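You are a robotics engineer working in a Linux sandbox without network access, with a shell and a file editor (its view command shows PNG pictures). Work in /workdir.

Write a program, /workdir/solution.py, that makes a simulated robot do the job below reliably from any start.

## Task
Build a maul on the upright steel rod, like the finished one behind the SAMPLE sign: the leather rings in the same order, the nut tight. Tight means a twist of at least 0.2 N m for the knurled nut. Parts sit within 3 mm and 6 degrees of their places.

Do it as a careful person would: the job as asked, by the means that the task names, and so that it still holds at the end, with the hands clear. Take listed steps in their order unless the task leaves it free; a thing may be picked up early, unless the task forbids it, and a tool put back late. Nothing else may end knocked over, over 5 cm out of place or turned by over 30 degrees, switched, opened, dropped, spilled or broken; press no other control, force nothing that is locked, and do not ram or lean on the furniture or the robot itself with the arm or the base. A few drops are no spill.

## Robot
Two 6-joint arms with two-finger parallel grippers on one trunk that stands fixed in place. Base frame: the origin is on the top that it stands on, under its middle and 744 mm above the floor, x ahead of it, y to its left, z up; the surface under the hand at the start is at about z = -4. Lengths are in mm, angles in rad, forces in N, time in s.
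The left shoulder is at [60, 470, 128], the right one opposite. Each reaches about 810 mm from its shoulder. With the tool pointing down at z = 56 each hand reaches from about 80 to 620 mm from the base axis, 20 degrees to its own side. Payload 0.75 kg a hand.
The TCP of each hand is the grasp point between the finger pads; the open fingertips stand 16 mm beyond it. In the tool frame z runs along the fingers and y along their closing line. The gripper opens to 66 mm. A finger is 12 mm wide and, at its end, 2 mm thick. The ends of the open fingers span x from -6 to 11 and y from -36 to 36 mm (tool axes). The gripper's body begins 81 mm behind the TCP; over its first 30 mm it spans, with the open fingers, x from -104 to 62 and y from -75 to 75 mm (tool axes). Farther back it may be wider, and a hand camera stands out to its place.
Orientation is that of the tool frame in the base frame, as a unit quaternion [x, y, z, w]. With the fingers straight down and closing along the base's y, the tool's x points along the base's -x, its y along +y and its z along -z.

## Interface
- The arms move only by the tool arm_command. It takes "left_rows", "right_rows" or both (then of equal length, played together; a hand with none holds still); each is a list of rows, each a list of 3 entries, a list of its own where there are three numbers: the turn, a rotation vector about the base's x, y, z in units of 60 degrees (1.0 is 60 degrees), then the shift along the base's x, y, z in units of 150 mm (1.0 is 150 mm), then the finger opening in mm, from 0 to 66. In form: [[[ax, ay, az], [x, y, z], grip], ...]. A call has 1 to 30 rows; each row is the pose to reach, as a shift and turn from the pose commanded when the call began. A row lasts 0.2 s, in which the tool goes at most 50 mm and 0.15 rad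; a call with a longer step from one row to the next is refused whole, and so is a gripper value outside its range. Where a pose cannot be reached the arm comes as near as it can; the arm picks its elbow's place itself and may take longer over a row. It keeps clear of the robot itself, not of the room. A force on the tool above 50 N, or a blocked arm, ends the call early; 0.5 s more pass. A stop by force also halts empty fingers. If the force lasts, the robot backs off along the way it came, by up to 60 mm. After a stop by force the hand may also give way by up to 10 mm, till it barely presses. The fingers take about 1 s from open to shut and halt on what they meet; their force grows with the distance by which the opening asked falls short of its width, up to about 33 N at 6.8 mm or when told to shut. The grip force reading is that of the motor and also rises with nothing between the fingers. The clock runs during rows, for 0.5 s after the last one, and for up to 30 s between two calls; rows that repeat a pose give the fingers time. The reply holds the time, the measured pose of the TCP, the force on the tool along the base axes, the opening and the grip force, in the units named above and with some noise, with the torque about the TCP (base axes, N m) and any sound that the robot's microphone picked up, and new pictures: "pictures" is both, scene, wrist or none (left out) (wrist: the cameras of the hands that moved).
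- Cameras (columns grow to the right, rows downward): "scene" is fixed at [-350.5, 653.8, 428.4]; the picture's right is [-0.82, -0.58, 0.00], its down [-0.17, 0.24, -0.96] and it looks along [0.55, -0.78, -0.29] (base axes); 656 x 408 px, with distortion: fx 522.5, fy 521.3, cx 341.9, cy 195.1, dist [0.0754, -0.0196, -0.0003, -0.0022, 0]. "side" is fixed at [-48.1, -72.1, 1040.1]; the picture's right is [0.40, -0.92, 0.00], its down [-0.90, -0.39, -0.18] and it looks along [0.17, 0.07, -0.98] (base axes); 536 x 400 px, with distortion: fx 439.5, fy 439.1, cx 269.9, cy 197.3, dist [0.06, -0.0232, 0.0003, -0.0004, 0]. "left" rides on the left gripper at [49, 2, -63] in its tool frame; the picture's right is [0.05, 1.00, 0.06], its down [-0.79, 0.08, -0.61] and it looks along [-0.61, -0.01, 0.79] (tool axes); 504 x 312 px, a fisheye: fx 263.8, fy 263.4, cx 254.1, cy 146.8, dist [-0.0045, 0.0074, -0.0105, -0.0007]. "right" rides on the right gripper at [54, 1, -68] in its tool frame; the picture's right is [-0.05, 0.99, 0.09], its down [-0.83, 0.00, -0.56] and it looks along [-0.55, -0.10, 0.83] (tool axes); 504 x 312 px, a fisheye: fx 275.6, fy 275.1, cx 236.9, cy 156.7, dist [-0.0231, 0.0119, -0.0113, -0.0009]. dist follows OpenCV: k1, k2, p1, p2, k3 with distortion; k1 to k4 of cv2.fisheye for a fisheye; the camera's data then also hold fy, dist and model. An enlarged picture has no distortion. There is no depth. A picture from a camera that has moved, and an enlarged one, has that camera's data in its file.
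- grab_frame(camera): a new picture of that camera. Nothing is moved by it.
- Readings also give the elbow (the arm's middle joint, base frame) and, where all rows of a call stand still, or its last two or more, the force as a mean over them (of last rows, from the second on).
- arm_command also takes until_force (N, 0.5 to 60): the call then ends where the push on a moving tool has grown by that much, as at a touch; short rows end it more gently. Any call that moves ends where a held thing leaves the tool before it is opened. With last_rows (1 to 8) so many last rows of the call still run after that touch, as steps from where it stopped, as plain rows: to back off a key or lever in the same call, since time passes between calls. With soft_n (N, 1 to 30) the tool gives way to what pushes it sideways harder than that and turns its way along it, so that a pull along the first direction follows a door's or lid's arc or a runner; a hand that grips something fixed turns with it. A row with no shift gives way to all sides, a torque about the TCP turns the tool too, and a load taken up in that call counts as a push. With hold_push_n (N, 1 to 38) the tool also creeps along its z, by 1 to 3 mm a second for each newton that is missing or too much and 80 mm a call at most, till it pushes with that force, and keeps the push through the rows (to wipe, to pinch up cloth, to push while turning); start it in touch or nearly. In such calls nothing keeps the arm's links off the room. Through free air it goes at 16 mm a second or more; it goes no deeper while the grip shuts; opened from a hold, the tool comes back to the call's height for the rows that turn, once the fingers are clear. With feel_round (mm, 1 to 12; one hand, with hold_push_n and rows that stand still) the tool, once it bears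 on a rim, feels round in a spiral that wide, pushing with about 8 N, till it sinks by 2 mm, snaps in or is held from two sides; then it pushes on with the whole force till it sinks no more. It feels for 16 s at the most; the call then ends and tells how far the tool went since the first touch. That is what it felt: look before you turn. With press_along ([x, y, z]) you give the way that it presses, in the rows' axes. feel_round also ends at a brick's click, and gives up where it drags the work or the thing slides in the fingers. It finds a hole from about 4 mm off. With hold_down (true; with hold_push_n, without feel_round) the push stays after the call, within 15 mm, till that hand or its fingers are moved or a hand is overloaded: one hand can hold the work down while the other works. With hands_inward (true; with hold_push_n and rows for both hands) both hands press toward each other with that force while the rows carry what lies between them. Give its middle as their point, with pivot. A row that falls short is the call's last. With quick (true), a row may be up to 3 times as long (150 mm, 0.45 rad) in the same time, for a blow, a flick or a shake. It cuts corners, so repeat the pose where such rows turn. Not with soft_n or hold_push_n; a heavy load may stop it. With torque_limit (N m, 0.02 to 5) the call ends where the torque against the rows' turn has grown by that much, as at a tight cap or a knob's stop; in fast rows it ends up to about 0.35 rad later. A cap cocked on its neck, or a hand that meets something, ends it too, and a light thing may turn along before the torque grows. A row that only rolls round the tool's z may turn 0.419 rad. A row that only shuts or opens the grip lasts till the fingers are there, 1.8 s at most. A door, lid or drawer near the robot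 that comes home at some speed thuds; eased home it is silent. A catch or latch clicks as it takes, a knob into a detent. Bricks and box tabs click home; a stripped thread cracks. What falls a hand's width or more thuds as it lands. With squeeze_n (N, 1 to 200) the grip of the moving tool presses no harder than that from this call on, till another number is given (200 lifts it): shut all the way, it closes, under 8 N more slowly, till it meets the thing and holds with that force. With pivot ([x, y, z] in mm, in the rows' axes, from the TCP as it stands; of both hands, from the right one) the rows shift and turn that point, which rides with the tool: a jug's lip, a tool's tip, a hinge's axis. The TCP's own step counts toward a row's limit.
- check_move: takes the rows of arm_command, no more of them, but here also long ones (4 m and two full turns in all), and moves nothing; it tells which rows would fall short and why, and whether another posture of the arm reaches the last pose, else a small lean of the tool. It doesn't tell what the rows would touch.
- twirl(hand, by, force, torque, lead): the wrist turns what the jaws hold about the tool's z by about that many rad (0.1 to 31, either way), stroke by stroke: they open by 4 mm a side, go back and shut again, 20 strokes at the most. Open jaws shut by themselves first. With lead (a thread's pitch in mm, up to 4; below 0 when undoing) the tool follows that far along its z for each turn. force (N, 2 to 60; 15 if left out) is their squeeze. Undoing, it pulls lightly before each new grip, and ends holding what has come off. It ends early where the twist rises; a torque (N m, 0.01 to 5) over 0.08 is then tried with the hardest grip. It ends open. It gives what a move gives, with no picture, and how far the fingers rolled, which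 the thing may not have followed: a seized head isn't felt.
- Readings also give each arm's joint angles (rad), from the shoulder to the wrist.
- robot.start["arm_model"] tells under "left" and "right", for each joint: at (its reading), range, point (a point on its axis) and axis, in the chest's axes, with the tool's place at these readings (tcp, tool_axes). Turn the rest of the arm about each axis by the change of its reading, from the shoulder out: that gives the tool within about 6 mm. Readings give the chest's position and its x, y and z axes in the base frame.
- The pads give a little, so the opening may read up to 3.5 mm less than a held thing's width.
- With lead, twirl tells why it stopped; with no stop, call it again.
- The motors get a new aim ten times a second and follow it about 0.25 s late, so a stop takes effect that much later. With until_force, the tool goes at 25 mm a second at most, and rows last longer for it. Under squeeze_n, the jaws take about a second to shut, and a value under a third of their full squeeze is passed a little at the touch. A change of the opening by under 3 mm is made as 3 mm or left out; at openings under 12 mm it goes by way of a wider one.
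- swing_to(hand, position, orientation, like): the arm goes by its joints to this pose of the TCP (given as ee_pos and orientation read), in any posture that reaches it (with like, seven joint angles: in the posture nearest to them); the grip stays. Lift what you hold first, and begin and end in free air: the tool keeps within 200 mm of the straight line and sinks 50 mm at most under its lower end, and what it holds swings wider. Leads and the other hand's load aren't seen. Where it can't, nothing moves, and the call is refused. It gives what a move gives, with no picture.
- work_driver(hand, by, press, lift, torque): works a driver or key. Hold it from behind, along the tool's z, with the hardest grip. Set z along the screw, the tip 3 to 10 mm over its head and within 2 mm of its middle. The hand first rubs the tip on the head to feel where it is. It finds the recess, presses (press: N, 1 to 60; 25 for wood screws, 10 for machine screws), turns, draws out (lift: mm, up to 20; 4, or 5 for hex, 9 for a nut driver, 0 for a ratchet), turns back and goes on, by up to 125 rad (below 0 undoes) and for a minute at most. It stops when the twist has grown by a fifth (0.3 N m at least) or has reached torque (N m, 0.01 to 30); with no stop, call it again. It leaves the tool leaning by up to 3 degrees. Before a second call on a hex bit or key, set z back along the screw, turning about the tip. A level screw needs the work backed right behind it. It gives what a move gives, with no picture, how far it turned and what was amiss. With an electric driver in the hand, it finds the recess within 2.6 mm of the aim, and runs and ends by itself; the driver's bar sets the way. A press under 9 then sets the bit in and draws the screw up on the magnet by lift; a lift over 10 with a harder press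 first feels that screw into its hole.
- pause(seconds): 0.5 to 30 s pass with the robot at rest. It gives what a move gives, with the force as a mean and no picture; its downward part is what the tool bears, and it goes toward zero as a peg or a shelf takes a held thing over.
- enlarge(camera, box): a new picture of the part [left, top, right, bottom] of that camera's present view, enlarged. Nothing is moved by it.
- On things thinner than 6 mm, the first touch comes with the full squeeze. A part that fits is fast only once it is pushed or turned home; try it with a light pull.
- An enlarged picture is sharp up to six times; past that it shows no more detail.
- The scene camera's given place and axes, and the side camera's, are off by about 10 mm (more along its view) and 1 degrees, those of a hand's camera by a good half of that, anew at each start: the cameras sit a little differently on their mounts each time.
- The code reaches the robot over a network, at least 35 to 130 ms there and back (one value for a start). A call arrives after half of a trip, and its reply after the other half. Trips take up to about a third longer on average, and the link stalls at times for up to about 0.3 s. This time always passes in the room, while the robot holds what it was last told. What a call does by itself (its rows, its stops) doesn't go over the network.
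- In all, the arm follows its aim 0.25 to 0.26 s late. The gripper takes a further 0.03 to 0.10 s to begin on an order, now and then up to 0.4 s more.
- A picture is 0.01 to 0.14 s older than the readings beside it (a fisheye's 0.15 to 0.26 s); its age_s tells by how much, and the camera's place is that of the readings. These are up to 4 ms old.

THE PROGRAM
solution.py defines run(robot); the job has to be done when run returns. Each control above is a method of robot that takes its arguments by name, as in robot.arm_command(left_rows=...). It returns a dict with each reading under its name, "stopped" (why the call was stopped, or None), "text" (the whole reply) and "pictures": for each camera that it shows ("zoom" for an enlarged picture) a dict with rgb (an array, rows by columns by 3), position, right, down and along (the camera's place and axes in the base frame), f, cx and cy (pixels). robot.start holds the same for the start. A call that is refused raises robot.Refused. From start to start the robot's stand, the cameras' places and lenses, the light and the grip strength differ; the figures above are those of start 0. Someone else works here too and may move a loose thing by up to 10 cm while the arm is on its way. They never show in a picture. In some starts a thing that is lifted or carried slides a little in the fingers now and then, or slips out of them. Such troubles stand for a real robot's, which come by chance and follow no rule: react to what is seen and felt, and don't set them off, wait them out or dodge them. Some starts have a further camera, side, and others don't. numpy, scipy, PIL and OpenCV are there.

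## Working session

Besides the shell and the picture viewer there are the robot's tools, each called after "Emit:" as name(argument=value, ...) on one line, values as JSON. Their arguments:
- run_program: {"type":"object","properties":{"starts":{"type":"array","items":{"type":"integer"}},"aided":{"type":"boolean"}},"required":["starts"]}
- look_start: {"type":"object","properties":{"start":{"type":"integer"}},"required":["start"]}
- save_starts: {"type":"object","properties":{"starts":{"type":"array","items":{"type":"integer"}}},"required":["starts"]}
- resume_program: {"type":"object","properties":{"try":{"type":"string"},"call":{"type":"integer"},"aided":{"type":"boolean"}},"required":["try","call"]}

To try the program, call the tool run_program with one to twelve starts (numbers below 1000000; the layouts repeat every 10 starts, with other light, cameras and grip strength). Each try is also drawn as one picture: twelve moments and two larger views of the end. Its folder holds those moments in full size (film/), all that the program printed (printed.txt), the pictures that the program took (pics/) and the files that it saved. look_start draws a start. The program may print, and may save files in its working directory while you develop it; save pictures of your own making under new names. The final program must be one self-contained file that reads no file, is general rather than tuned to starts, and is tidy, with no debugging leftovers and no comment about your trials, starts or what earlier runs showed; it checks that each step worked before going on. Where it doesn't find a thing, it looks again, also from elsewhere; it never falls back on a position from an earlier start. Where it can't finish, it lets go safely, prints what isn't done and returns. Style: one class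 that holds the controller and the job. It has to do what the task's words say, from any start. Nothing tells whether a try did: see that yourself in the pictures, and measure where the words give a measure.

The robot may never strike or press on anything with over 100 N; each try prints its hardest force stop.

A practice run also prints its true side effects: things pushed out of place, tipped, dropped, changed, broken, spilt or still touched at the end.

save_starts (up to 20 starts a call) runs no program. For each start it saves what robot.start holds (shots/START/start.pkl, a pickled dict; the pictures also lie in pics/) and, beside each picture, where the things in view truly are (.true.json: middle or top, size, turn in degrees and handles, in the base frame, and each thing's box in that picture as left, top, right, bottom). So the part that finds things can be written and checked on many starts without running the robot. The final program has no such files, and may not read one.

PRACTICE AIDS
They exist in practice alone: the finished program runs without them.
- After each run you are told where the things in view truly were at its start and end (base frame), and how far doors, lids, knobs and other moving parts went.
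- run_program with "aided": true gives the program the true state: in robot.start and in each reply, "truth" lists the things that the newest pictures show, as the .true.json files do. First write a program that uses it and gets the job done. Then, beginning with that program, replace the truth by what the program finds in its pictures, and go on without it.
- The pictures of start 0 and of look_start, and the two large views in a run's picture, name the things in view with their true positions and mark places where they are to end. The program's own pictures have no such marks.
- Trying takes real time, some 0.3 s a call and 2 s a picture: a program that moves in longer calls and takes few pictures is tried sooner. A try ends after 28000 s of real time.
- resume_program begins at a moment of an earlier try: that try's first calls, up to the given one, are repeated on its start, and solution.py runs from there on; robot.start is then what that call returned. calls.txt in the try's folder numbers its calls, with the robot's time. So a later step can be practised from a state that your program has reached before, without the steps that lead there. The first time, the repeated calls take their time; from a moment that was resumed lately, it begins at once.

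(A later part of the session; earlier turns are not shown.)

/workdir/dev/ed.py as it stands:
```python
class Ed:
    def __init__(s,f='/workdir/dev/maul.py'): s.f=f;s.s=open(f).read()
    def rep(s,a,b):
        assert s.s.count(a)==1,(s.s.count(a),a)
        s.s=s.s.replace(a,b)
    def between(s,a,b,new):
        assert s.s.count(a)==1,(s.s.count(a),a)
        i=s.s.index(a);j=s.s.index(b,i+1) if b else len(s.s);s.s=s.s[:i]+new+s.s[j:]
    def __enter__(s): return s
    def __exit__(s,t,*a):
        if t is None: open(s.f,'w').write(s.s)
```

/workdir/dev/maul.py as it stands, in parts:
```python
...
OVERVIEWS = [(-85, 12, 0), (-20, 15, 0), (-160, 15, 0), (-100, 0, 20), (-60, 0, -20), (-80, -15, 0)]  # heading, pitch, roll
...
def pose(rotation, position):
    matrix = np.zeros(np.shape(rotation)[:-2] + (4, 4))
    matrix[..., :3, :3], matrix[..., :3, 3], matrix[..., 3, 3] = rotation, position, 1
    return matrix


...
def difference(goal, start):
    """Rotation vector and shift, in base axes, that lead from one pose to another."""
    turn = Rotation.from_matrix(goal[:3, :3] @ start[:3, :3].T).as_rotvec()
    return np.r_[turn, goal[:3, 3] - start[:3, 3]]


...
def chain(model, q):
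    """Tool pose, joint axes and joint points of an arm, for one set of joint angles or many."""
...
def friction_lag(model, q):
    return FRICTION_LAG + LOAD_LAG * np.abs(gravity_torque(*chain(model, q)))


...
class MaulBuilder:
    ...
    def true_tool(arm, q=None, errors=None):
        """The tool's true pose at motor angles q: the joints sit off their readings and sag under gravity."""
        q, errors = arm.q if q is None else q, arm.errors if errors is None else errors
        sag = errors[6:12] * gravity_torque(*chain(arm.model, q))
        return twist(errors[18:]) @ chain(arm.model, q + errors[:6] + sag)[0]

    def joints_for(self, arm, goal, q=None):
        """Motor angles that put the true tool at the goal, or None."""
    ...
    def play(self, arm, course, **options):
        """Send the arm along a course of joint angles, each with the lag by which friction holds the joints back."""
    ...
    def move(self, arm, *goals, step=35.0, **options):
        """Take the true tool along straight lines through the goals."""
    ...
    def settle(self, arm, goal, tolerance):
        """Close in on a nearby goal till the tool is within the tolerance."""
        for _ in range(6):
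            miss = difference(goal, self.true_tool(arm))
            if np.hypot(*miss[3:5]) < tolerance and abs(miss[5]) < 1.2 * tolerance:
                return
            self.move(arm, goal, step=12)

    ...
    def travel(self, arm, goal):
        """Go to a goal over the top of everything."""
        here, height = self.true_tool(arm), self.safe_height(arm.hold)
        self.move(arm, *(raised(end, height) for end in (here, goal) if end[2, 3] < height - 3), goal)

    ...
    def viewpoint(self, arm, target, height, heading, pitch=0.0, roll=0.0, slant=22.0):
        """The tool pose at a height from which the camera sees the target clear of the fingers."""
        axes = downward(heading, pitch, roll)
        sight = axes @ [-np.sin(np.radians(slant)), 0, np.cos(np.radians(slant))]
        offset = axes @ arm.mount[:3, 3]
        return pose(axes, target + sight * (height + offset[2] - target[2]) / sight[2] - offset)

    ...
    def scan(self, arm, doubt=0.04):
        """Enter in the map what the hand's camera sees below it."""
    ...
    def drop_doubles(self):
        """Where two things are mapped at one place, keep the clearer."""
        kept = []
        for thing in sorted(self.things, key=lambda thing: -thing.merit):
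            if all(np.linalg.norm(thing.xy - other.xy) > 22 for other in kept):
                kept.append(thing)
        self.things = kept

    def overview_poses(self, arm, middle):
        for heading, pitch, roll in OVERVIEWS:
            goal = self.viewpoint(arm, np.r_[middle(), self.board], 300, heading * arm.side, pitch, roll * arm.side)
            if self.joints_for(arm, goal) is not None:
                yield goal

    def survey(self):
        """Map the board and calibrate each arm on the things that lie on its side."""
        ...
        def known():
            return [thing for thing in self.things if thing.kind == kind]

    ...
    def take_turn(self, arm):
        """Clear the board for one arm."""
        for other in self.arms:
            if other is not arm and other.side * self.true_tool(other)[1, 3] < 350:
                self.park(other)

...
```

Emit:
run_program(starts=[9], aided=true)

```text
start 9: the program ran to its end; ended at 229 s after 312 calls; force stops 0; side effects: the hand isn't clear of maul collar; picture: runs/011_start9/film.png
truly, at the start (base frame, mm): maul head middle [163.0, -272.0, 35.0], turned 85.0 degrees; brass collar middle [93.0, -241.0, 10.0], turned 23.0 degrees; black leather ring middle [221.0, 50.0, 8.0], turned -17.0 degrees; tan leather ring middle [285.0, 111.0, 8.0], turned 114.0 degrees; undyed leather ring middle [144.0, 56.0, 8.0], turned -114.0 degrees; undyed leather ring middle [127.0, -8.0, 8.0], turned 106.0 degrees; tan leather ring middle [178.0, 123.0, 8.0], turned -167.0 degrees; black leather ring middle [262.0, -18.0, 8.0], turned -145.0 degrees; tan leather ring middle [276.0, 48.0, 8.0], turned 152.0 degrees; tan leather ring middle [207.0, -1.0, 8.0], turned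 5.0 degrees; black leather ring middle [228.0, 105.0, 8.0], turned -71.0 degrees; steel pommel middle [82.0, -168.0, 7.0], turned -139.0 degrees; knurled nut middle [154.0, -204.0, 10.0], turned -36.0 degrees; finished maul middle [259.0, -164.0, 104.0], turned -104.0 degrees; glue bottle middle [353.0, -375.0, 82.0], turned 158.0 degrees; maul rod middle [134.0, -76.0, 103.0], turned -104.0 degrees
truly, at the end (base frame, mm): maul head middle [133.0, -76.0, 43.0], turned 101.0 degrees; brass collar middle [134.0, -75.0, 83.0], turned 40.0 degrees; black leather ring middle [134.0, -76.0, 95.0], turned -16.0 degrees; tan leather ring middle [285.0, 111.0, 8.0], turned 114.0 degrees; undyed leather ring middle [144.0, 56.0, 8.0], turned -114.0 degrees; undyed leather ring middle [127.0, -8.0, 8.0], turned 106.0 degrees; tan leather ring middle [178.0, 123.0, 8.0], turned -167.0 degrees; black leather ring middle [262.0, -18.0, 8.0], turned -145.0 degrees; tan leather ring middle [276.0, 48.0, 8.0], turned 152.0 degrees; tan leather ring middle [207.0, -1.0, 8.0], turned 5.0 degrees; black leather ring middle [228.0, 105.0, 8.0], turned -71.0 degrees; steel pommel middle [82.0, -168.0, 7.0], turned -139.0 degrees; knurled nut middle [154.0, -204.0, 10.0], turned -36.0 degrees; maul rod middle [134.0, -76.0, 103.0], turned -104.0 degrees; maul job board middle [197.0, -92.0, 9.0], turned -104.0 degrees; finished maul middle [259.0, -164.0, 104.0], turned -104.0 degrees
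```

```bash
cd /workdir && grep -v "scan\|find_tip\|sight pick\|sight measure\|TRUE" runs/011_start9/dbg.txt | cut -c1-520
```

```text
[182 94] board 4.6 scale 0.9266 tip [131.22 -80.5 ] ring(204,-6)x4 nut(148,-209)x3 collar(87,-243)x2 ring(273,42)x4 ring(178,117)x4 ring(282,105)x4 ring(226,99)x4 ring(258,-24)x4 ring(218,44)x4 stand(130,-80)x7 ring(125,-12)x4 ring(144,51)x4
[182 94] left err [-0.63  0.62  0.05  4.18 -1.44  0.22] lat med/max 0.29 0.9 tip lat [0.2  0.9  0.29 0.3 ] range [1.68 1.87 1.34 1.39]
[182 94] right err [ 0.46 -0.33  0.66 -2.16  0.43 -4.12] lat med/max 0.11 0.38 tip lat [0.1  0.21 0.27 0.1  0.2  0.11] range [0.97 0.37 0.58 0.81 0.51 0.51]
[184 101]  sight read_sample nut OK d [ 3.98 -1.45  1.21] sup 0.77 seen 1.00 score 0.51 tilt 0.0
[187 103]  sight read_sample nut OK d [-1.61  3.32  1.42] sup 0.83 seen 1.00 score 0.54 tilt 0.0
[190 106]  sight read_sample nut OK d [2.09 3.33 0.82] sup 0.80 seen 1.00 score 0.55 tilt 0.0
[191 106] sample [ 256.76 -171.44] [0.3  0.22 3.24] [0.87 0.74 3.66] [0.45 0.41 4.55] [0.44 0.4  4.54] [0.87 0.81 3.63] [0.31 0.17 3.14] [0.87 0.83 3.57] [0.86 0.82 3.56] [0.33 0.15 3.06]
[191 106] [array([218.,  44.]), array([178., 117.]), array([144.,  51.]), array([125., -12.]), array([204.,  -6.]), array([258., -24.]), array([282., 105.]), array([273.,  42.]), array([226.,  99.])]
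[233 118] plan head [ 159.79 -275.9 ] ('right', 63, 80, 'lean 30 merit 19.5') 0.6s
[236 128]  settle 1 [-1.01  0.75 -0.14] F [-0.1  0.   2.1]
[239 131]  settle 2 [ 0.37 -0.82 -0.76] F [-1.3 -2.4 -1.4]
[243 134]  hold [-6.67  0.03  0.12] change deg [-0.33 -0.32  0.19] mm [0.06 0.03 0.14] open 46.2 w 46.8
[245 137]  hold [-6.66  0.04  0.12] change deg [-0.01 -0.    0.  ] mm [0.01 0.01 0.  ] open 46.2 w 46.8
     guide 12:(1.9 1.1 0.3|1) 7:(0.2 -0.0 -0.5|-1) 4:(-0.3 -0.2 0.4|0) -8:(-0.2 -0.6 -1.3|1) -26:(0.4 0.0 1.9|0) -45:(-0.9 -1.4 -0.4|0) -63:(0.2 0.4 1.4|0) -81:(0.1 -0.3 -1.0|-1) -100:(-0.6 -0.2 0.4|1) -118:(-0.1 -0.6 0.1|0) -136:(-0.6 -0.9 -0.2|1) -155:(-0.4 -0.4 0.3|-0)
[258 158] plan collar [  89.83 -244.87] ('right', 67, 80, 'lean 30 merit 17.8') 0.5s
[262 165]  settle 2 [-0.25  0.35  0.88] F [ 1.8  0.7 -2.5]
[265 167]  settle 2 [ 0.06 -1.03 -0.23] F [-0.2  3.4  0.2]
[269 171]  hold [-3.8   0.15  8.  ] change deg [-0.3  -0.12  0.17] mm [-1.58  0.15 -0.05] open 38.6 w 39.0
[271 174]  hold [-3.03  0.07  8.98] change deg [ 0.36 -0.07 -0.21] mm [ 0.77 -0.09  0.99] open 38.6 w 39.0
[272 174]  sight aim tip OK d [ 0.17  0.88 -0.43] sup 0.76 seen 1.00 score 0.42 tilt 0.0
     guide 12:(-0.5 0.8 1.2|1) 7:(-0.2 -0.3 0.1|2) 4:(-0.4 0.3 0.2|1) -8:(-0.2 0.7 -1.0|1) -26:(0.2 -2.4 0.6|0) -43:(-0.1 0.3 1.0|2) -61:(-0.6 -1.1 -0.8|0) -78:(0.2 -0.9 1.4|1) -96:(0.4 -0.2 -1.1|1) -113:(-0.4 0.5 -0.2|1)
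[283 191] plan ring [217.82  44.27] ('left', -85, -83, 'lean 30 merit 11.4') 0.3s
[287 200]  settle 1 [-0.03  0.86 -1.52] F [-1.3  3.8  1.6]
[290 202]  settle 2 [-0.71 -0.07 -0.5 ] F [-1.5  2.1  0.4]
[294 205]  hold [ 0.03 -0.14  9.69] change deg [-0.39 -0.33  0.23] mm [-0.28 -0.14 -0.96] open 29.4 w 30.6
[296 208]  hold [ 0.01 -0.15  9.77] change deg [ 0.09  0.06 -0.05] mm [-0.02 -0.02  0.08] open 29.4 w 30.6
[297 208]  sight aim tip OK d [ 0.75 -1.   -1.07] sup 0.92 seen 1.00 score 0.53 tilt 0.0
     guide 11:(2.5 -0.5 -1.8|2) 6:(0.4 0.2 0.3|2) 3:(0.3 1.3 0.3|2) 2:(1.7 1.5 0.5|-3) 2:(-0.3 1.0 0.3|-2) 1:(-0.5 0.2 1.4|-0) -9:(-0.7 -0.1 -2.2|2) -26:(-0.7 0.8 -0.6|1) -43:(0.6 0.7 0.9|3) -59:(-0.2 0.6 1.3|3) -76:(-0.1 1.4 -1.0|2) -93:(-0.0 0.4 1.0|2) -110:(0.1 -0.2 -1.2|2)
[311 228] plan ring [175.56 117.82] ('left', -57, -83, 'lean 30 merit 15.3') 0.6s
[311 228] Traceback (most recent call last):
  File "solution.py", line 9, in run
    h=b.plan(kind,th.xy);b.pick(th,h);b.thread(h.arm);b.built+=1
                         ~~~~~~^^^^^^
  File "/workdir/dev/maul.py", line 899, in pick
    self.travel(arm, over @ pose(np.eye(3), [12, 0, -25]))
    ~~~~~~~~~~~^^^^^^^^^^^^^^^^^^^^^^^^^^^^^^^^^^^^^^^^^^^
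  File "/workdir/dev/maul.py", line 563, in travel
    self.move(arm, *(raised(end, height) for end in (here, goal) if end[2, 3] < height - 3), goal)
    ~~~~~~~~~^^^^^^^^^^^^^^^^^^^^^^^^^^^^^^^^^^^^^^^^^^^^^^^^^^^^^^^^^^^^^^^^^^^^^^^^^^^^^^^^^^^^^
  File "/workdir/dev/maul.py", line 542, in move
    self.play(arm, part, **options)
    ~~~~~~~~~^^^^^^^^^^^^^^^^^^^^^^
  File "/workdir/dev/maul.py", line 517, in play
    reply = self.take_readings(self.robot.arm_command(**{arm.name + "_rows": rows}, **options))
                               ~~~~~~~~~~~~~~~~~~~~~~^^^^^^^^^^^^^^^^^^^^^^^^^^^^^^^^^^^^^^^^^
  File "/workdir/dev/rec.py", line 18, in f
    r=getattr(s._r,name)(**k);s.n+=1;s._put(name,k,r);return r
           ~~~~~~~~~~~~^^
Refused: row 1 steps farther than a row can; nothing moved
```

```bash
cd /workdir && grep "scan" runs/011_start9/dbg.txt | cut -c1-150; cd dev && python3 - <<'EOF'
from ed import Ed
with Ed() as e:
    e.between('    def move(self','    def settle(','''    def move(self, arm, *goals, step=35.0, **options):
        """Take the true tool along straight lines through the goals, by so many mm a row."""
        turned, course = arm.q, [np.array([arm.q, arm.lag])]
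        for goal in goals:
            first, lag = course[-1]
            last, start = self.joints_for(arm, goal, first), self.true_tool(arm, first)
            if last is None:
                raise RuntimeError(f"the {arm.name} hand cannot reach {goal[:3, 3].round()}")
            way = difference(goal, start)
            count = int(max(np.linalg.norm(way[3:]) / step, np.linalg.norm(way[:3]) / 0.12, np.abs(last - first).max() / 0.12)) + 1
            for share in np.arange(1, count + 1) / count:
                blend = first + share * (last - first)
                q = self.joints_for(arm, pose(self.true_tool(arm, blend)[:3, :3], start[:3, 3] + share * way[3:]), blend)
                q = blend if q is None else q
                turning = np.abs(q - turned) > 0.001
                lag = np.where(turning, np.sign(q - turned) * friction_lag(arm.model, q), lag)
                turned = np.where(turning, q, turned)
                row = difference(*chain(arm.model, np.array([q + lag, course[-1].sum(0)]))[0])
                pieces = int(max(np.linalg.norm(row[:3]) / 0.14, np.linalg.norm(row[3:]) / 46)) + 1
                course.extend(np.linspace(course[-1], [q, lag], pieces + 1)[1:])
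        course.append(course[-1])
        for part in np.array_split(course, len(course) // 25 + 1):
            self.play(arm, part, **options)

''')
    e.between('    def overview_poses(','    def survey(','''    def overview(self, arm, middle, heading, pitch, roll):
        """Go to look down on a place, leaning no more than the arm needs. Tells whether it can be reached."""
        for lean in range(0, 41, 8):
            goal = self.viewpoint(arm, np.r_[middle, self.board], 295, heading * arm.side, pitch - lean, roll * arm.side, 26)
            if self.joints_for(arm, goal) is not None and np.hypot(*goal[:2, 3]) > 110:
                self.take_turn(arm)
                self.travel(arm, goal)
                return True
        return False

''')
    e.rep('''            first_guess = [210, 130 * arm.side]
            for goal in self.overview_poses(arm, lambda: np.mean([first_guess, *(t.xy for t in self.things)], 0)):
                self.travel(arm, goal)
''','''            for attitude in OVERVIEWS:
                nearest = sorted((thing.xy for thing in self.things), key=lambda xy: -arm.side * xy[1])[:5]
                if not self.overview(arm, np.mean([[200, 120 * arm.side]] * 2 + nearest, 0), *attitude):
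                    continue
''')
    e.rep('''            for goal in list(self.overview_poses(arm, lambda: middle))[:3]:
                if len(known()) >= count:
                    return known()
                self.take_turn(arm)
                self.travel(arm, goal)
                self.scan(arm)
                self.drop_doubles()
''','''            for attitude in OVERVIEWS[:3]:
                if len(known()) < count and self.overview(arm, middle, *attitude):
                    self.scan(arm)
                    self.drop_doubles()
''')
    e.rep("(-20, 15, 0), (-160, 15, 0)","(-20, 20, 0), (-160, 15, 0)")
EOF
```

```text
[23 9] scan left r1.37 r1.40 r1.36 r1.35 p1.22 r1.32 r1.30 n1.30 r1.21 r1.29 s1.33 things 11
[43 15] scan left c1.39 r1.37 r1.37 r1.40 r1.35 r1.37 r1.33 r1.31 r1.31 r1.33 s1.34 things 13
[63 22] scan left r1.38 r1.36 r1.38 r1.40 r1.34 r1.34 n1.38 r1.30 r1.26 r1.27 s1.36 things 13
[84 27] scan left n1.42 r1.35 r1.32 r1.40 r1.38 r1.36 c1.40 r1.28 r1.35 s1.36 r1.30 r1.31 things 13
[114 49] scan right r1.30 r1.35 r1.37 r1.40 r1.40 r1.22 p1.24 r1.32 r1.36 r1.32 s1.27 things 11
[133 55] scan right r1.37 r1.37 r1.35 r1.33 r1.41 r1.30 r1.35 r1.30 r1.33 s1.35 things 11
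[151 62] scan right r1.36 r1.38 r1.37 r1.43 r1.31 r1.33 r1.34 r1.31 r1.29 things 11
[169 67] scan right r1.40 r1.38 r1.37 r1.32 r1.41 r1.36 r1.33 r1.36 s1.33 things 11
[210 113] scan right r1.38 r1.37 r1.37 r1.38 r1.31 r1.29 r1.28 p1.23 s1.32 things 13
[233 118] scan right h1.42 r1.33 r1.35 n1.43 r1.36 r1.32 r1.30 r1.37 p1.19 r1.25 r1.32 r1.31 c1.39 s1.39 things 14
```

Emit:
run_program(starts=[9], aided=true)

```text
start 9: the program ran to its end; ended at 875 s after 610 calls; force stops 0; side effects: maul nut is still touched; picture: runs/012_start9/film.png
truly, at the start (base frame, mm): maul head middle [163.0, -272.0, 35.0], turned 85.0 degrees; brass collar middle [93.0, -241.0, 10.0], turned 23.0 degrees; black leather ring middle [221.0, 50.0, 8.0], turned -17.0 degrees; tan leather ring middle [285.0, 111.0, 8.0], turned 114.0 degrees; undyed leather ring middle [144.0, 56.0, 8.0], turned -114.0 degrees; undyed leather ring middle [127.0, -8.0, 8.0], turned 106.0 degrees; tan leather ring middle [178.0, 123.0, 8.0], turned -167.0 degrees; black leather ring middle [262.0, -18.0, 8.0], turned -145.0 degrees; tan leather ring middle [276.0, 48.0, 8.0], turned 152.0 degrees; tan leather ring middle [207.0, -1.0, 8.0], turned 5.0 degrees; black leather ring middle [228.0, 105.0, 8.0], turned -71.0 degrees; steel pommel middle [82.0, -168.0, 7.0], turned -139.0 degrees; knurled nut middle [154.0, -204.0, 10.0], turned -36.0 degrees; finished maul middle [259.0, -164.0, 104.0], turned -104.0 degrees; glue bottle middle [353.0, -375.0, 82.0], turned 158.0 degrees; maul rod middle [134.0, -76.0, 103.0], turned -104.0 degrees
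truly, at the end (base frame, mm): maul head middle [130.0, -77.0, 44.0], turned 105.0 degrees; brass collar middle [124.0, -78.0, 84.0], turned 2.0 degrees; black leather ring middle [117.0, -82.0, 147.0], turned -30.0 degrees; tan leather ring middle [115.0, -82.0, 157.0], turned 119.0 degrees; undyed leather ring middle [119.0, -81.0, 126.0], turned -114.0 degrees; undyed leather ring middle [120.0, -80.0, 116.0], turned 154.0 degrees; tan leather ring middle [122.0, -79.0, 106.0], turned 167.0 degrees; black leather ring middle [123.0, -79.0, 96.0], turned -114.0 degrees; tan leather ring middle [118.0, -81.0, 136.0], turned 88.0 degrees; tan leather ring middle [114.0, -82.0, 167.0], turned -5.0 degrees; black leather ring middle [113.0, -83.0, 177.0], turned -73.0 degrees; steel pommel middle [112.0, -83.0, 186.0], turned -115.0 degrees; knurled nut middle [110.0, -83.0, 197.0], turned 91.0 degrees; maul rod middle [122.0, -80.0, 104.0], turned -104.0 degrees; finished maul middle [259.0, -165.0, 104.0], turned -104.0 degrees; maul job board middle [197.0, -92.0, 9.0], turned -104.0 degrees
```

```bash
cd /workdir && grep -v "find_tip\|sight pick\|sight measure\|settle\|read_sample" runs/012_start9/dbg.txt | cut -c1-330
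```

```text
[24 10] scan left r1.39 r1.37 r1.33 r1.34 r1.31 r1.32 n1.27 p1.20 r1.32 r1.23 r1.25 s1.33 things 12
[43 17] scan left r1.36 r1.35 r1.41 r1.37 r1.30 r1.25 p1.23 r1.29 r1.30 s1.33 things 12
[61 26] scan left r1.32 r1.37 r1.36 r1.29 r1.38 r1.32 r1.24 r1.24 r1.19 things 12
[80 33] scan left r1.32 r1.39 r1.38 r1.37 r1.37 r1.32 s1.39 r1.34 r1.35 r1.33 things 12
[100 39] scan left r1.34 r1.37 r1.36 r1.28 r1.36 r1.39 r1.33 r1.36 r1.32 s1.34 n1.37 things 12
[119 45] scan left r1.33 r1.37 r1.33 r1.34 r1.37 r1.37 r1.30 r1.33 r1.32 s1.40 things 12
[149 68] scan right r1.35 r1.34 r1.42 r1.37 r1.34 n1.40 p1.26 r1.29 r1.28 r1.34 s1.32 things 11
[168 76] scan right r1.46 h1.40 r1.40 r1.41 n1.38 r1.23 r1.31 r1.31 r1.32 s1.38 things 13
[186 86] scan right r1.42 h1.44 r1.41 c1.32 p1.24 r1.34 n1.36 r1.34 s1.33 things 14
[207 94] scan right r1.36 r1.33 r1.38 h1.41 r1.37 p1.25 c1.41 r1.34 r1.35 n1.39 s1.35 r1.36 things 14
[229 102] scan right r1.33 h1.44 r1.35 r1.35 r1.37 r1.34 r1.36 p1.27 c1.38 n1.34 r1.34 r1.35 s1.37 things 14
[245 109] scan right h1.36 r1.39 c1.45 p1.21 r1.36 n1.18 s1.39 things 14
[258 139] board 0.1 scale 0.9354 tip [129.86 -80.28] ring(203,-4)x5 collar(88,-245)x4 head(159,-276)x5 ring(272,46)x5 ring(281,109)x4 ring(177,119)x6 stand(129,-80)x11 nut(150,-208)x6 ring(140,53)x3 ring(224,103)x4 ring(258,-21)x6 ring(219,44)x5 ring(122,-11)x3 pommel(78,-172)x5
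[258 139] left err [-0.48  0.25  0.63  4.17 -1.54  0.5 ] lat med/max 0.15 1.31 tip lat [1.31 0.34 0.25 0.5 ] range [1.71 1.12 1.   1.08]
[258 139] right err [ 0.59 -0.33 -0.56 -2.29  0.58 -4.36] lat med/max 0.29 1.85 tip lat [0.39 0.03 0.12 0.06 0.18 0.08] range [ 1.05  0.36 -0.07  0.15  0.2   0.24]
[267 153] sample [ 253.97 -169.82] [0.28 0.22 3.23] [0.86 0.79 3.67] [0.45 0.4  4.59] [0.45 0.4  4.59] [0.87 0.81 3.66] [0.31 0.18 3.2 ] [0.87 0.82 3.66] [0.87 0.77 3.66] [0.3  0.15 3.13]
[267 153] [array([258., -21.]), array([177., 119.]), array([122., -11.]), array([140.,  53.]), array([272.,  46.]), array([219.,  44.]), array([281., 109.]), array([203.,  -4.]), array([224., 103.])]
[267 153] plan head [ 158.62 -276.26] ('right', 63, 80, 'lean 30 merit 19.5') 0.6s
[277 168]  hold [-8.06  0.12 -0.77] change deg [ 0.32 -0.35 -0.18] mm [-1.68  0.12 -1.01] open 46.4 w 47.2
[279 171]  hold [-8.06  0.14 -0.77] change deg [-0.   -0.02  0.  ] mm [-0.    0.02  0.  ] open 46.4 w 47.2
     guide 12:(0.3 1.3 0.4|0) 7:(-0.6 0.4 0.4|1) 4:(-0.1 0.2 -0.8|0) -8:(-0.5 -0.2 0.7|1) -26:(1.2 -1.8 -0.6|-0) -44:(0.6 -0.7 1.7|0) -63:(-1.1 0.5 -0.2|1) -81:(-0.5 -1.1 -0.3|1) -99:(0.5 0.3 -0.1|0) -117:(0.0 -1.1 -0.7|-0) -136:(-1.2 -0.9 0.5|-0) -154:(0.5 0.2 0.6|1)
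[292 194] plan collar [  88.41 -244.93] ('right', 98, 80, 'lean 30 merit 17.2') 0.6s
[302 208]  hold [-1.48  0.11  7.4 ] change deg [ 0.31 -0.12 -0.18] mm [0.23 0.11 0.14] open 38.1 w 39.4
[304 211]  hold [-1.45  0.12  7.33] change deg [ 0.02 -0.02 -0.01] mm [ 0.02  0.   -0.07] open 38.1 w 39.4
[305 211]  sight aim tip OK d [-0.01  0.37 -0.43] sup 0.95 seen 0.92 score 0.53 tilt 0.0
     guide 12:(-0.5 0.5 1.1|0) 7:(-0.4 -0.7 -0.0|-0) 4:(-0.0 -0.0 1.3|1) -8:(-0.7 -1.3 -1.2|1) -26:(-0.5 -1.7 0.6|1) -43:(0.4 -0.3 0.9|0) -61:(-0.2 -0.9 0.2|1) -78:(0.6 -0.6 -0.8|1) -95:(-0.1 -0.2 -1.7|0) -113:(0.6 0.7 2.6|1)
[316 230] plan ring [257.73 -21.21] ('left', -113, -83, 'lean 30 merit 10.4') 0.3s
[328 248]  hold [-1.11 -0.12 11.3 ] change deg [ 0.17 -0.13 -0.1 ] mm [-0.61 -0.12  0.39] open 29.4 w 30.9
[330 252]  hold [-1.1  -0.12 11.3 ] change deg [-0.01  0.02  0.01] mm [ 0.01  0.   -0.  ] open 29.4 w 30.9
[331 252]  sight aim tip OK d [ 0.19 -0.57 -0.98] sup 0.93 seen 1.00 score 0.57 tilt 0.0
     guide 11:(0.6 0.9 -0.2|3) 6:(-1.8 -0.6 1.5|2) 3:(-0.1 0.4 -3.0|0) -9:(0.2 1.2 0.6|1) -26:(0.1 0.9 3.2|2) -43:(0.1 0.4 -0.7|3) -60:(-0.7 0.6 -1.8|0) -77:(0.1 0.1 1.1|1) -94:(0.3 1.1 -0.4|2) -111:(-0.0 1.3 0.9|1)
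[342 271] plan ring [177.43 118.61] ('left', -57, -83, 'lean 30 merit 15.3') 0.7s
[354 288]  hold [ 0.44 -0.13  9.96] change deg [-0.26  0.29  0.15] mm [ 0.26 -0.13 -0.28] open 29.7 w 30.9
[356 291]  hold [ 0.49 -0.12  9.85] change deg [-0.16  0.11  0.09] mm [ 0.05  0.   -0.11] open 29.7 w 30.9
[357 291]  sight aim tip OK d [ 0.15 -0.47 -0.27] sup 0.90 seen 1.00 score 0.58 tilt 0.0
     guide 12:(-0.8 -0.5 -0.6|1) 7:(0.0 -0.2 0.8|2) 4:(0.9 -0.4 0.7|2) 3:(-1.3 0.6 0.4|-2) 3:(0.1 -1.1 0.1|2) 2:(-1.6 -0.0 -0.6|2) 2:(2.7 0.9 -0.9|2) -8:(-0.5 0.1 1.9|2) -24:(-0.1 0.1 0.9|2) -39:(-0.7 1.5 0.6|2) -54:(-0.6 0.1 -0.1|3) -70:(-1.2 0.5 -0.1|2) -85:(0.1 0.7 -1.6|2) -100:(-0.1 0.4 1.4|2)
[372 314] plan ring [122.41 -11.19] ('left', -128, -83, 'lean 30 merit 10.6') 0.4s
[383 330]  hold [ 0.16 -0.12 11.33] change deg [ 0.08  0.22 -0.04] mm [ 0.26 -0.12 -0.11] open 29.7 w 30.9
[385 334]  hold [ 0.23 -0.08 11.16] change deg [-0.17  0.08  0.1 ] mm [ 0.07  0.04 -0.18] open 29.7 w 30.9
[386 334]  sight aim tip OK d [ 0.14 -0.73 -0.79] sup 0.90 seen 1.00 score 0.59 tilt 0.0
     guide 11:(1.4 0.5 -1.0|2) 6:(-0.2 -0.4 1.0|1) 3:(-1.5 0.6 -2.2|-0) 3:(-0.6 1.0 -0.3|-1) 2:(-1.1 -0.8 -0.1|0) 2:(-0.6 -0.1 1.5|-2) -9:(2.3 -4.7 9.0|11)
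[395 346]  hold [ 0.02 -0.08 11.17] change deg [ 0.5   3.63 -0.3 ] mm [-0.21  0.01  0.02] open 29.7 w 30.9
[396 346]  sight aim tip OK d [ 0.17 -0.62 -0.69] sup 0.88 seen 1.00 score 0.57 tilt 0.0
     guide 11:(-1.5 1.0 -1.7|1) 6:(-0.1 -0.0 -0.2|0) 3:(1.2 0.6 -1.0|2) 3:(0.6 0.6 -0.6|0) 2:(0.3 0.6 -0.1|2) 2:(-0.0 -0.9 1.3|2) 1:(0.4 0.1 -1.9|1) -9:(0.1 0.1 1.6|2) -25:(0.0 0.8 3.2|2) -41:(-0.4 1.1 0.1|2) -58:(-0.2 1.4 0.3|2) -74:(0.5 0.3 1.4|3) -90:(-0.1 0.3 -2.3|2)
[410 367] plan ring [139.93  52.75] ('left', -79, -83, 'lean 30 merit 15.1') 0.3s
[420 380]  hold [ 0.27 -0.12 10.22] change deg [-0.19  0.71  0.11] mm [ 0.45 -0.12 -0.25] open 29.7 w 30.9
[422 384]  hold [ 0.32 -0.11 10.09] change deg [-0.05  0.05  0.03] mm [ 0.05  0.01 -0.12] open 29.7 w 30.9
[423 384]  sight aim tip OK d [ 0.02 -0.58 -0.63] sup 0.93 seen 1.00 score 0.60 tilt 0.0
     guide 11:(-1.4 -1.2 -0.2|1) 6:(-0.2 0.1 0.9|1) 3:(-0.9 1.0 -0.1|1) 3:(-1.2 0.6 0.7|-1) 2:(-1.2 0.6 1.2|-1) 2:(0.4 0.8 -1.2|0) 1:(-0.2 -0.0 -0.3|2) -9:(1.1 0.0 1.8|1) -26:(0.1 1.1 -1.3|2) -44:(0.1 -0.2 -0.6|2) -62:(-0.5 0.3 1.7|2) -80:(0.4 0.3 0.9|2)
[436 404] plan ring [272.18  45.97] ('left', -18, -83, 'lean 30 merit 11.8') 0.3s
[446 418]  hold [ 0.81 -0.13  9.62] change deg [-0.04  0.37  0.02] mm [ 0.55 -0.13 -0.73] open 29.4 w 30.9
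[448 422]  hold [ 0.88 -0.13  9.45] change deg [-0.06  0.05  0.04] mm [ 0.07 -0.   -0.17] open 29.4 w 30.9
[449 422]  sight aim tip OK d [ 0.08 -0.73 -0.56] sup 0.90 seen 1.00 score 0.57 tilt 0.0
     guide 11:(3.1 -0.8 1.9|2) 6:(0.1 0.2 0.4|3) 3:(-0.7 0.6 0.6|1) 3:(0.8 0.1 0.8|1) 2:(0.6 -0.1 -0.9|-1) 2:(-1.7 -0.3 -0.5|0) 1:(0.3 0.1 -0.6|1) -9:(1.1 -0.8 2.7|2) -24:(0.8 1.1 -0.5|2) -39:(0.1 2.2 -0.8|2) -54:(-1.0 1.0 0.8|1) -70:(-0.2 0.4 0.9|2)
[462 442] plan ring [218.76  44.09] ('left', -70, -83, 'lean 30 merit 14.9') 0.3s
[474 458]  hold [ 1.51 -0.13  9.31] change deg [-0.27  0.58  0.16] mm [ 1.28 -0.13 -0.96] open 29.7 w 30.9
[476 461]  hold [ 1.52 -0.14  9.26] change deg [-0.05  0.03  0.03] mm [ 0.01 -0.01 -0.05] open 29.7 w 30.9
[477 461]  sight aim tip OK d [ 0.34 -0.73 -0.5 ] sup 0.92 seen 1.00 score 0.60 tilt 0.0
     guide 12:(1.7 -0.7 0.0|2) 7:(1.5 0.1 0.7|3) 4:(-0.1 -0.4 0.8|2) -8:(0.1 0.7 0.9|3) -25:(0.2 1.4 0.0|2) -42:(-1.2 1.0 -1.2|2) -59:(-0.4 0.3 -0.0|2)
[485 475] plan ring [280.67 109.25] ('left', -89, -83, 'lean 30 merit 13.6') 0.4s
[496 489]  hold [-0.23 -0.12 10.24] change deg [-0.17  0.41  0.1 ] mm [-0.07 -0.12 -0.07] open 29.7 w 30.9
[498 493]  hold [-0.2  -0.13 10.2 ] change deg [-0.01  0.05  0.  ] mm [ 0.03 -0.01 -0.04] open 29.7 w 30.9
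[499 493]  sight aim tip OK d [ 0.34 -0.95 -0.88] sup 0.89 seen 1.00 score 0.58 tilt 0.0
     guide 11:(2.9 -0.9 0.8|2) 6:(0.4 0.9 -0.1|2) 3:(-0.7 0.5 1.8|2) 3:(0.2 0.1 0.7|2) -9:(0.0 -0.2 -1.0|2) -22:(-0.4 0.3 0.5|2) -36:(-0.6 -0.4 -0.1|3) -49:(-0.4 1.7 -0.7|2)
[508 508] plan ring [202.86  -3.71] ('left', -73, -83, 'lean 30 merit 13.9') 0.5s
[518 520]  hold [ 0.44 -0.11 10.09] change deg [-0.25  0.61  0.15] mm [-0.17 -0.11 -1.09] open 29.4 w 30.9
[520 523]  hold [ 0.45 -0.09 10.02] change deg [ 0.02  0.03 -0.01] mm [ 0.01  0.02 -0.07] open 29.4 w 30.9
[521 523]  sight aim tip OK d [ 0.07 -1.28 -0.75] sup 0.93 seen 1.00 score 0.56 tilt 0.0
     guide 11:(2.4 2.4 -0.9|2) 6:(-0.4 0.9 0.5|2) 3:(-0.5 0.6 0.6|3) 3:(-0.1 0.4 -2.2|-0) -9:(0.9 -0.1 -1.1|2) -24:(0.4 -0.1 2.9|1) -39:(0.1 1.1 1.5|5)
[529 536] plan ring [224.01 103.01] ('left', -81, -83, 'lean 30 merit 15.0') 0.4s
[538 548]  hold [-0.84 -0.07 10.79] change deg [-0.13  0.14  0.07] mm [-1.74 -0.07 -0.82] open 29.7 w 30.9
[540 552]  hold [-0.85 -0.08 10.81] change deg [ 0.03  0.03 -0.02] mm [-0.01 -0.    0.01] open 29.7 w 30.9
[541 552]  sight aim tip OK d [ 0.24 -1.01 -0.56] sup 0.91 seen 1.00 score 0.55 tilt 0.0
     guide 11:(3.3 0.5 -1.0|3) 6:(-0.8 0.3 0.6|1) 3:(-0.9 0.5 -0.7|2) 3:(0.0 1.5 -0.5|-2) 2:(-0.0 0.3 2.2|-2) -9:(0.3 -1.0 0.0|2) -18:(0.2 -0.8 0.5|2) -28:(-0.2 0.2 -1.3|2)
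[550 566] plan pommel [  77.56 -172.04] ('right', 57, 80, 'lean 30 merit 15.3') 0.6s
[560 583]  hold [ 0.86  0.09 12.43] change deg [-0.47 -0.85  0.27] mm [-1.26  0.09 -0.55] open 34.0 w 35.5
[562 587]  hold [ 0.89  0.09 12.4 ] change deg [ 0.01  0.02 -0.01] mm [ 0.03  0.   -0.03] open 34.0 w 35.5
[563 587]  sight aim tip OK d [ 0.27 -0.18 -0.44] sup 0.90 seen 1.00 score 0.47 tilt 0.0
     guide 12:(-1.7 1.8 0.9|2) 7:(1.2 -0.6 -0.0|0) 4:(0.1 -0.6 -1.5|1) -8:(-0.5 -0.9 1.6|2) -18:(-0.2 -0.7 0.2|2)
[570 597]   TRUE maul head [134.0, -76.0, 43.0] [10.0, 76.0] 0
[570 597]   TRUE brass collar [134.0, -76.0, 83.0] [76.0, 90.0] 0
[570 597]   TRUE black leather ring [134.0, -77.0, 146.0] [140.0, 151.0] 0
[570 597]   TRUE tan leather ring [133.0, -76.0, 156.0] [151.0, 161.0] 0
[570 597]   TRUE undyed leather ring [134.0, -76.0, 125.0] [120.0, 130.0] 0
[570 597]   TRUE undyed leather ring [133.0, -77.0, 115.0] [110.0, 120.0] 0
[570 597]   TRUE tan leather ring [134.0, -76.0, 105.0] [100.0, 110.0] 0
[570 597]   TRUE black leather ring [134.0, -76.0, 95.0] [90.0, 100.0] 0
[570 597]   TRUE tan leather ring [134.0, -77.0, 135.0] [130.0, 141.0] 0
[570 597]   TRUE tan leather ring [134.0, -76.0, 166.0] [161.0, 171.0] 0
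[570 597]   TRUE black leather ring [134.0, -77.0, 176.0] [171.0, 181.0] 0
[570 597]   TRUE steel pommel [134.0, -76.0, 185.0] [181.0, 190.0] 0
[570 597]   TRUE maul rod [134.0, -76.0, 103.0] [3.0, 203.0] 0
[570 597] plan nut [ 149.73 -207.88] ('right', 56, 80, 'lean 0 merit 14.7') 0.3s
[584 615]  hold [0.34 0.06 4.02] change deg [-0.23 -0.48  0.  ] mm [-0.58  0.06 -0.12] open 24.8 w 26.1
[586 618]  hold [0.33 0.06 4.03] change deg [ 0.22 -0.03  0.  ] mm [-0.01  0.    0.01] open 24.8 w 26.1
[587 618]  sight aim tip OK d [ 0.15 -0.25  0.26] sup 0.96 seen 1.00 score 0.59 tilt 0.0
     guide 12:(0.1 0.1 4.0|2) 7:(0.0 -0.6 0.0|1) 4:(0.1 -0.2 0.3|0)
[590 622] saved
     guide 0:(-0.0 0.6 0.8|2) -2:(-0.1 0.3 -0.8|5) -4:(-0.5 0.4 1.3|7) -6:(0.2 0.8 3.0|11) -8:(-0.3 -0.1 2.2|14)
[596 631]   TRUE maul head [134.0, -76.0, 43.0] [10.0, 76.0] 0
[596 631]   TRUE brass collar [133.0, -76.0, 83.0] [76.0, 90.0] 0
[596 631]   TRUE black leather ring [133.0, -77.0, 146.0] [140.0, 151.0] 0
[596 631]   TRUE tan leather ring [133.0, -77.0, 156.0] [151.0, 161.0] 0
[596 631]   TRUE undyed leather ring [134.0, -77.0, 125.0] [120.0, 130.0] 0
[596 631]   TRUE undyed leather ring [133.0, -77.0, 115.0] [110.0, 120.0] 0
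[596 631]   TRUE tan leather ring [134.0, -76.0, 105.0] [100.0, 110.0] 0
[596 631]   TRUE black leather ring [134.0, -76.0, 95.0] [89.0, 100.0] 0
[596 631]   TRUE tan leather ring [133.0, -77.0, 135.0] [130.0, 140.0] 0
[596 631]   TRUE tan leather ring [134.0, -76.0, 166.0] [161.0, 171.0] 0
[596 631]   TRUE black leather ring [134.0, -77.0, 176.0] [171.0, 181.0] 0
[596 631]   TRUE steel pommel [134.0, -77.0, 185.0] [181.0, 190.0] 0
[596 631]   TRUE knurled nut [134.0, -76.0, 207.0] [199.0, 214.0] 0
[596 631]   TRUE maul rod [134.0, -76.0, 103.0] [3.0, 203.0] 0
[597 675] TEXT fingers rolled: 6.283 | strokes: 4
[598 675] twirl [-0.81  0.92 -5.  ] [-0.39 -2.27 -1.09] 65.6 0.04428002402489665 [([134.0, -76.0, 205.0], [198.0, 212.0], -14.0, 0)]
[599 706] TEXT fingers rolled: 6.283 | strokes: 4
[600 706] twirl [-0.76  3.07 -3.75] [-0.54 -1.34 -0.13] 38.9 0.02807869548965983 [([134.0, -76.0, 204.0], [197.0, 211.0], -15.0, 0)]
[601 735] TEXT fingers rolled: 6.283 | strokes: 4
[602 735] twirl [-0.63  4.02 -3.3 ] [ 0.15 -0.2  -0.3 ] 38.9 0.016956010390949912 [([134.0, -76.0, 202.0], [195.0, 209.0], -15.0, 0)]
[603 772] TEXT fingers rolled: 6.283 | strokes: 5
[604 772] twirl [-0.05  4.57 -2.09] [ 0.13 -0.8   0.01] 38.9 2.0539472977791053 [([134.0, -76.0, 201.0], [194.0, 208.0], -14.0, 0)]
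[605 800] TEXT fingers rolled: 6.283 | strokes: 3
[606 800] twirl [-1.75  5.57 -3.9 ] [0.46 1.69 1.15] 38.9 2.0425190871445085 [([134.0, -76.0, 200.0], [193.0, 207.0], -12.0, 0)]
[607 836] TEXT fingers rolled: 6.283 | strokes: 3
[608 836] twirl [-2.57  3.68 -9.51] [0.15 1.35 0.4 ] 57.5 2.168931400381493 [([134.0, -76.0, 198.0], [191.0, 205.0], -9.0, 0)]
[609 875] STOPPED the grip shut on nothing
[609 875] TEXT fingers rolled: 4.904 | strokes: 3 | stopped: the grip shut on nothing
[610 875] twirl [ -3.77   5.1  -10.76] [-0.16 -0.59 -0.26] 0.0 0.3419803538970063 [([110.0, -83.0, 197.0], [188.0, 206.0], 91.0, 7)]
```

```bash
cd /workdir && ls -l --time-style=full-iso runs/012_start9/ov | awk '{print $7,$9}' | sed -n '2p;14p;18p;24p;36p;48p;60p;72p;84p;$p'; tail -22 runs/012_start9/calls.txt | cut -c1-200; python3 dev/mont.py 4 480 $(ls -v runs/012_start9/pics/*_right.png | tail -7) $(ls runs/012_start9/ov/*hold_nut.png | tail -1)
```

```text
16:53:14.862172252 0121_find_tip_tip.png
16:55:27.490177846 0266_read_sample_nut.png
16:55:41.590178440 0277_measure_hold_head.png
16:56:37.482180798 0304_measure_hold_collar.png
16:58:18.182185045 0356_measure_hold_ring.png
17:00:15.994190014 0417_pick_ring.png
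17:02:50.010196511 0471_pick_ring.png
17:04:39.430201126 0515_pick_ring.png
17:06:52.338206731 0557_pick_pommel.png
17:08:03.942209752 0587_aim_tip.png
589 621.2 s arm_command
590 622.4 s arm_command
591 624.4 s arm_command
592 626.0 s arm_command
593 627.4 s arm_command
594 629.1 s arm_command
595 631.1 s arm_command
596 631.2 s grab_frame
597 674.6 s twirl
598 674.7 s grab_frame
599 705.7 s twirl
600 705.8 s grab_frame
601 735.0 s twirl
602 735.1 s grab_frame
603 771.5 s twirl
604 771.6 s grab_frame
605 800.0 s twirl
606 800.1 s grab_frame
607 835.9 s twirl
608 835.9 s grab_frame
609 875.3 s twirl
610 875.4 s grab_frame
```

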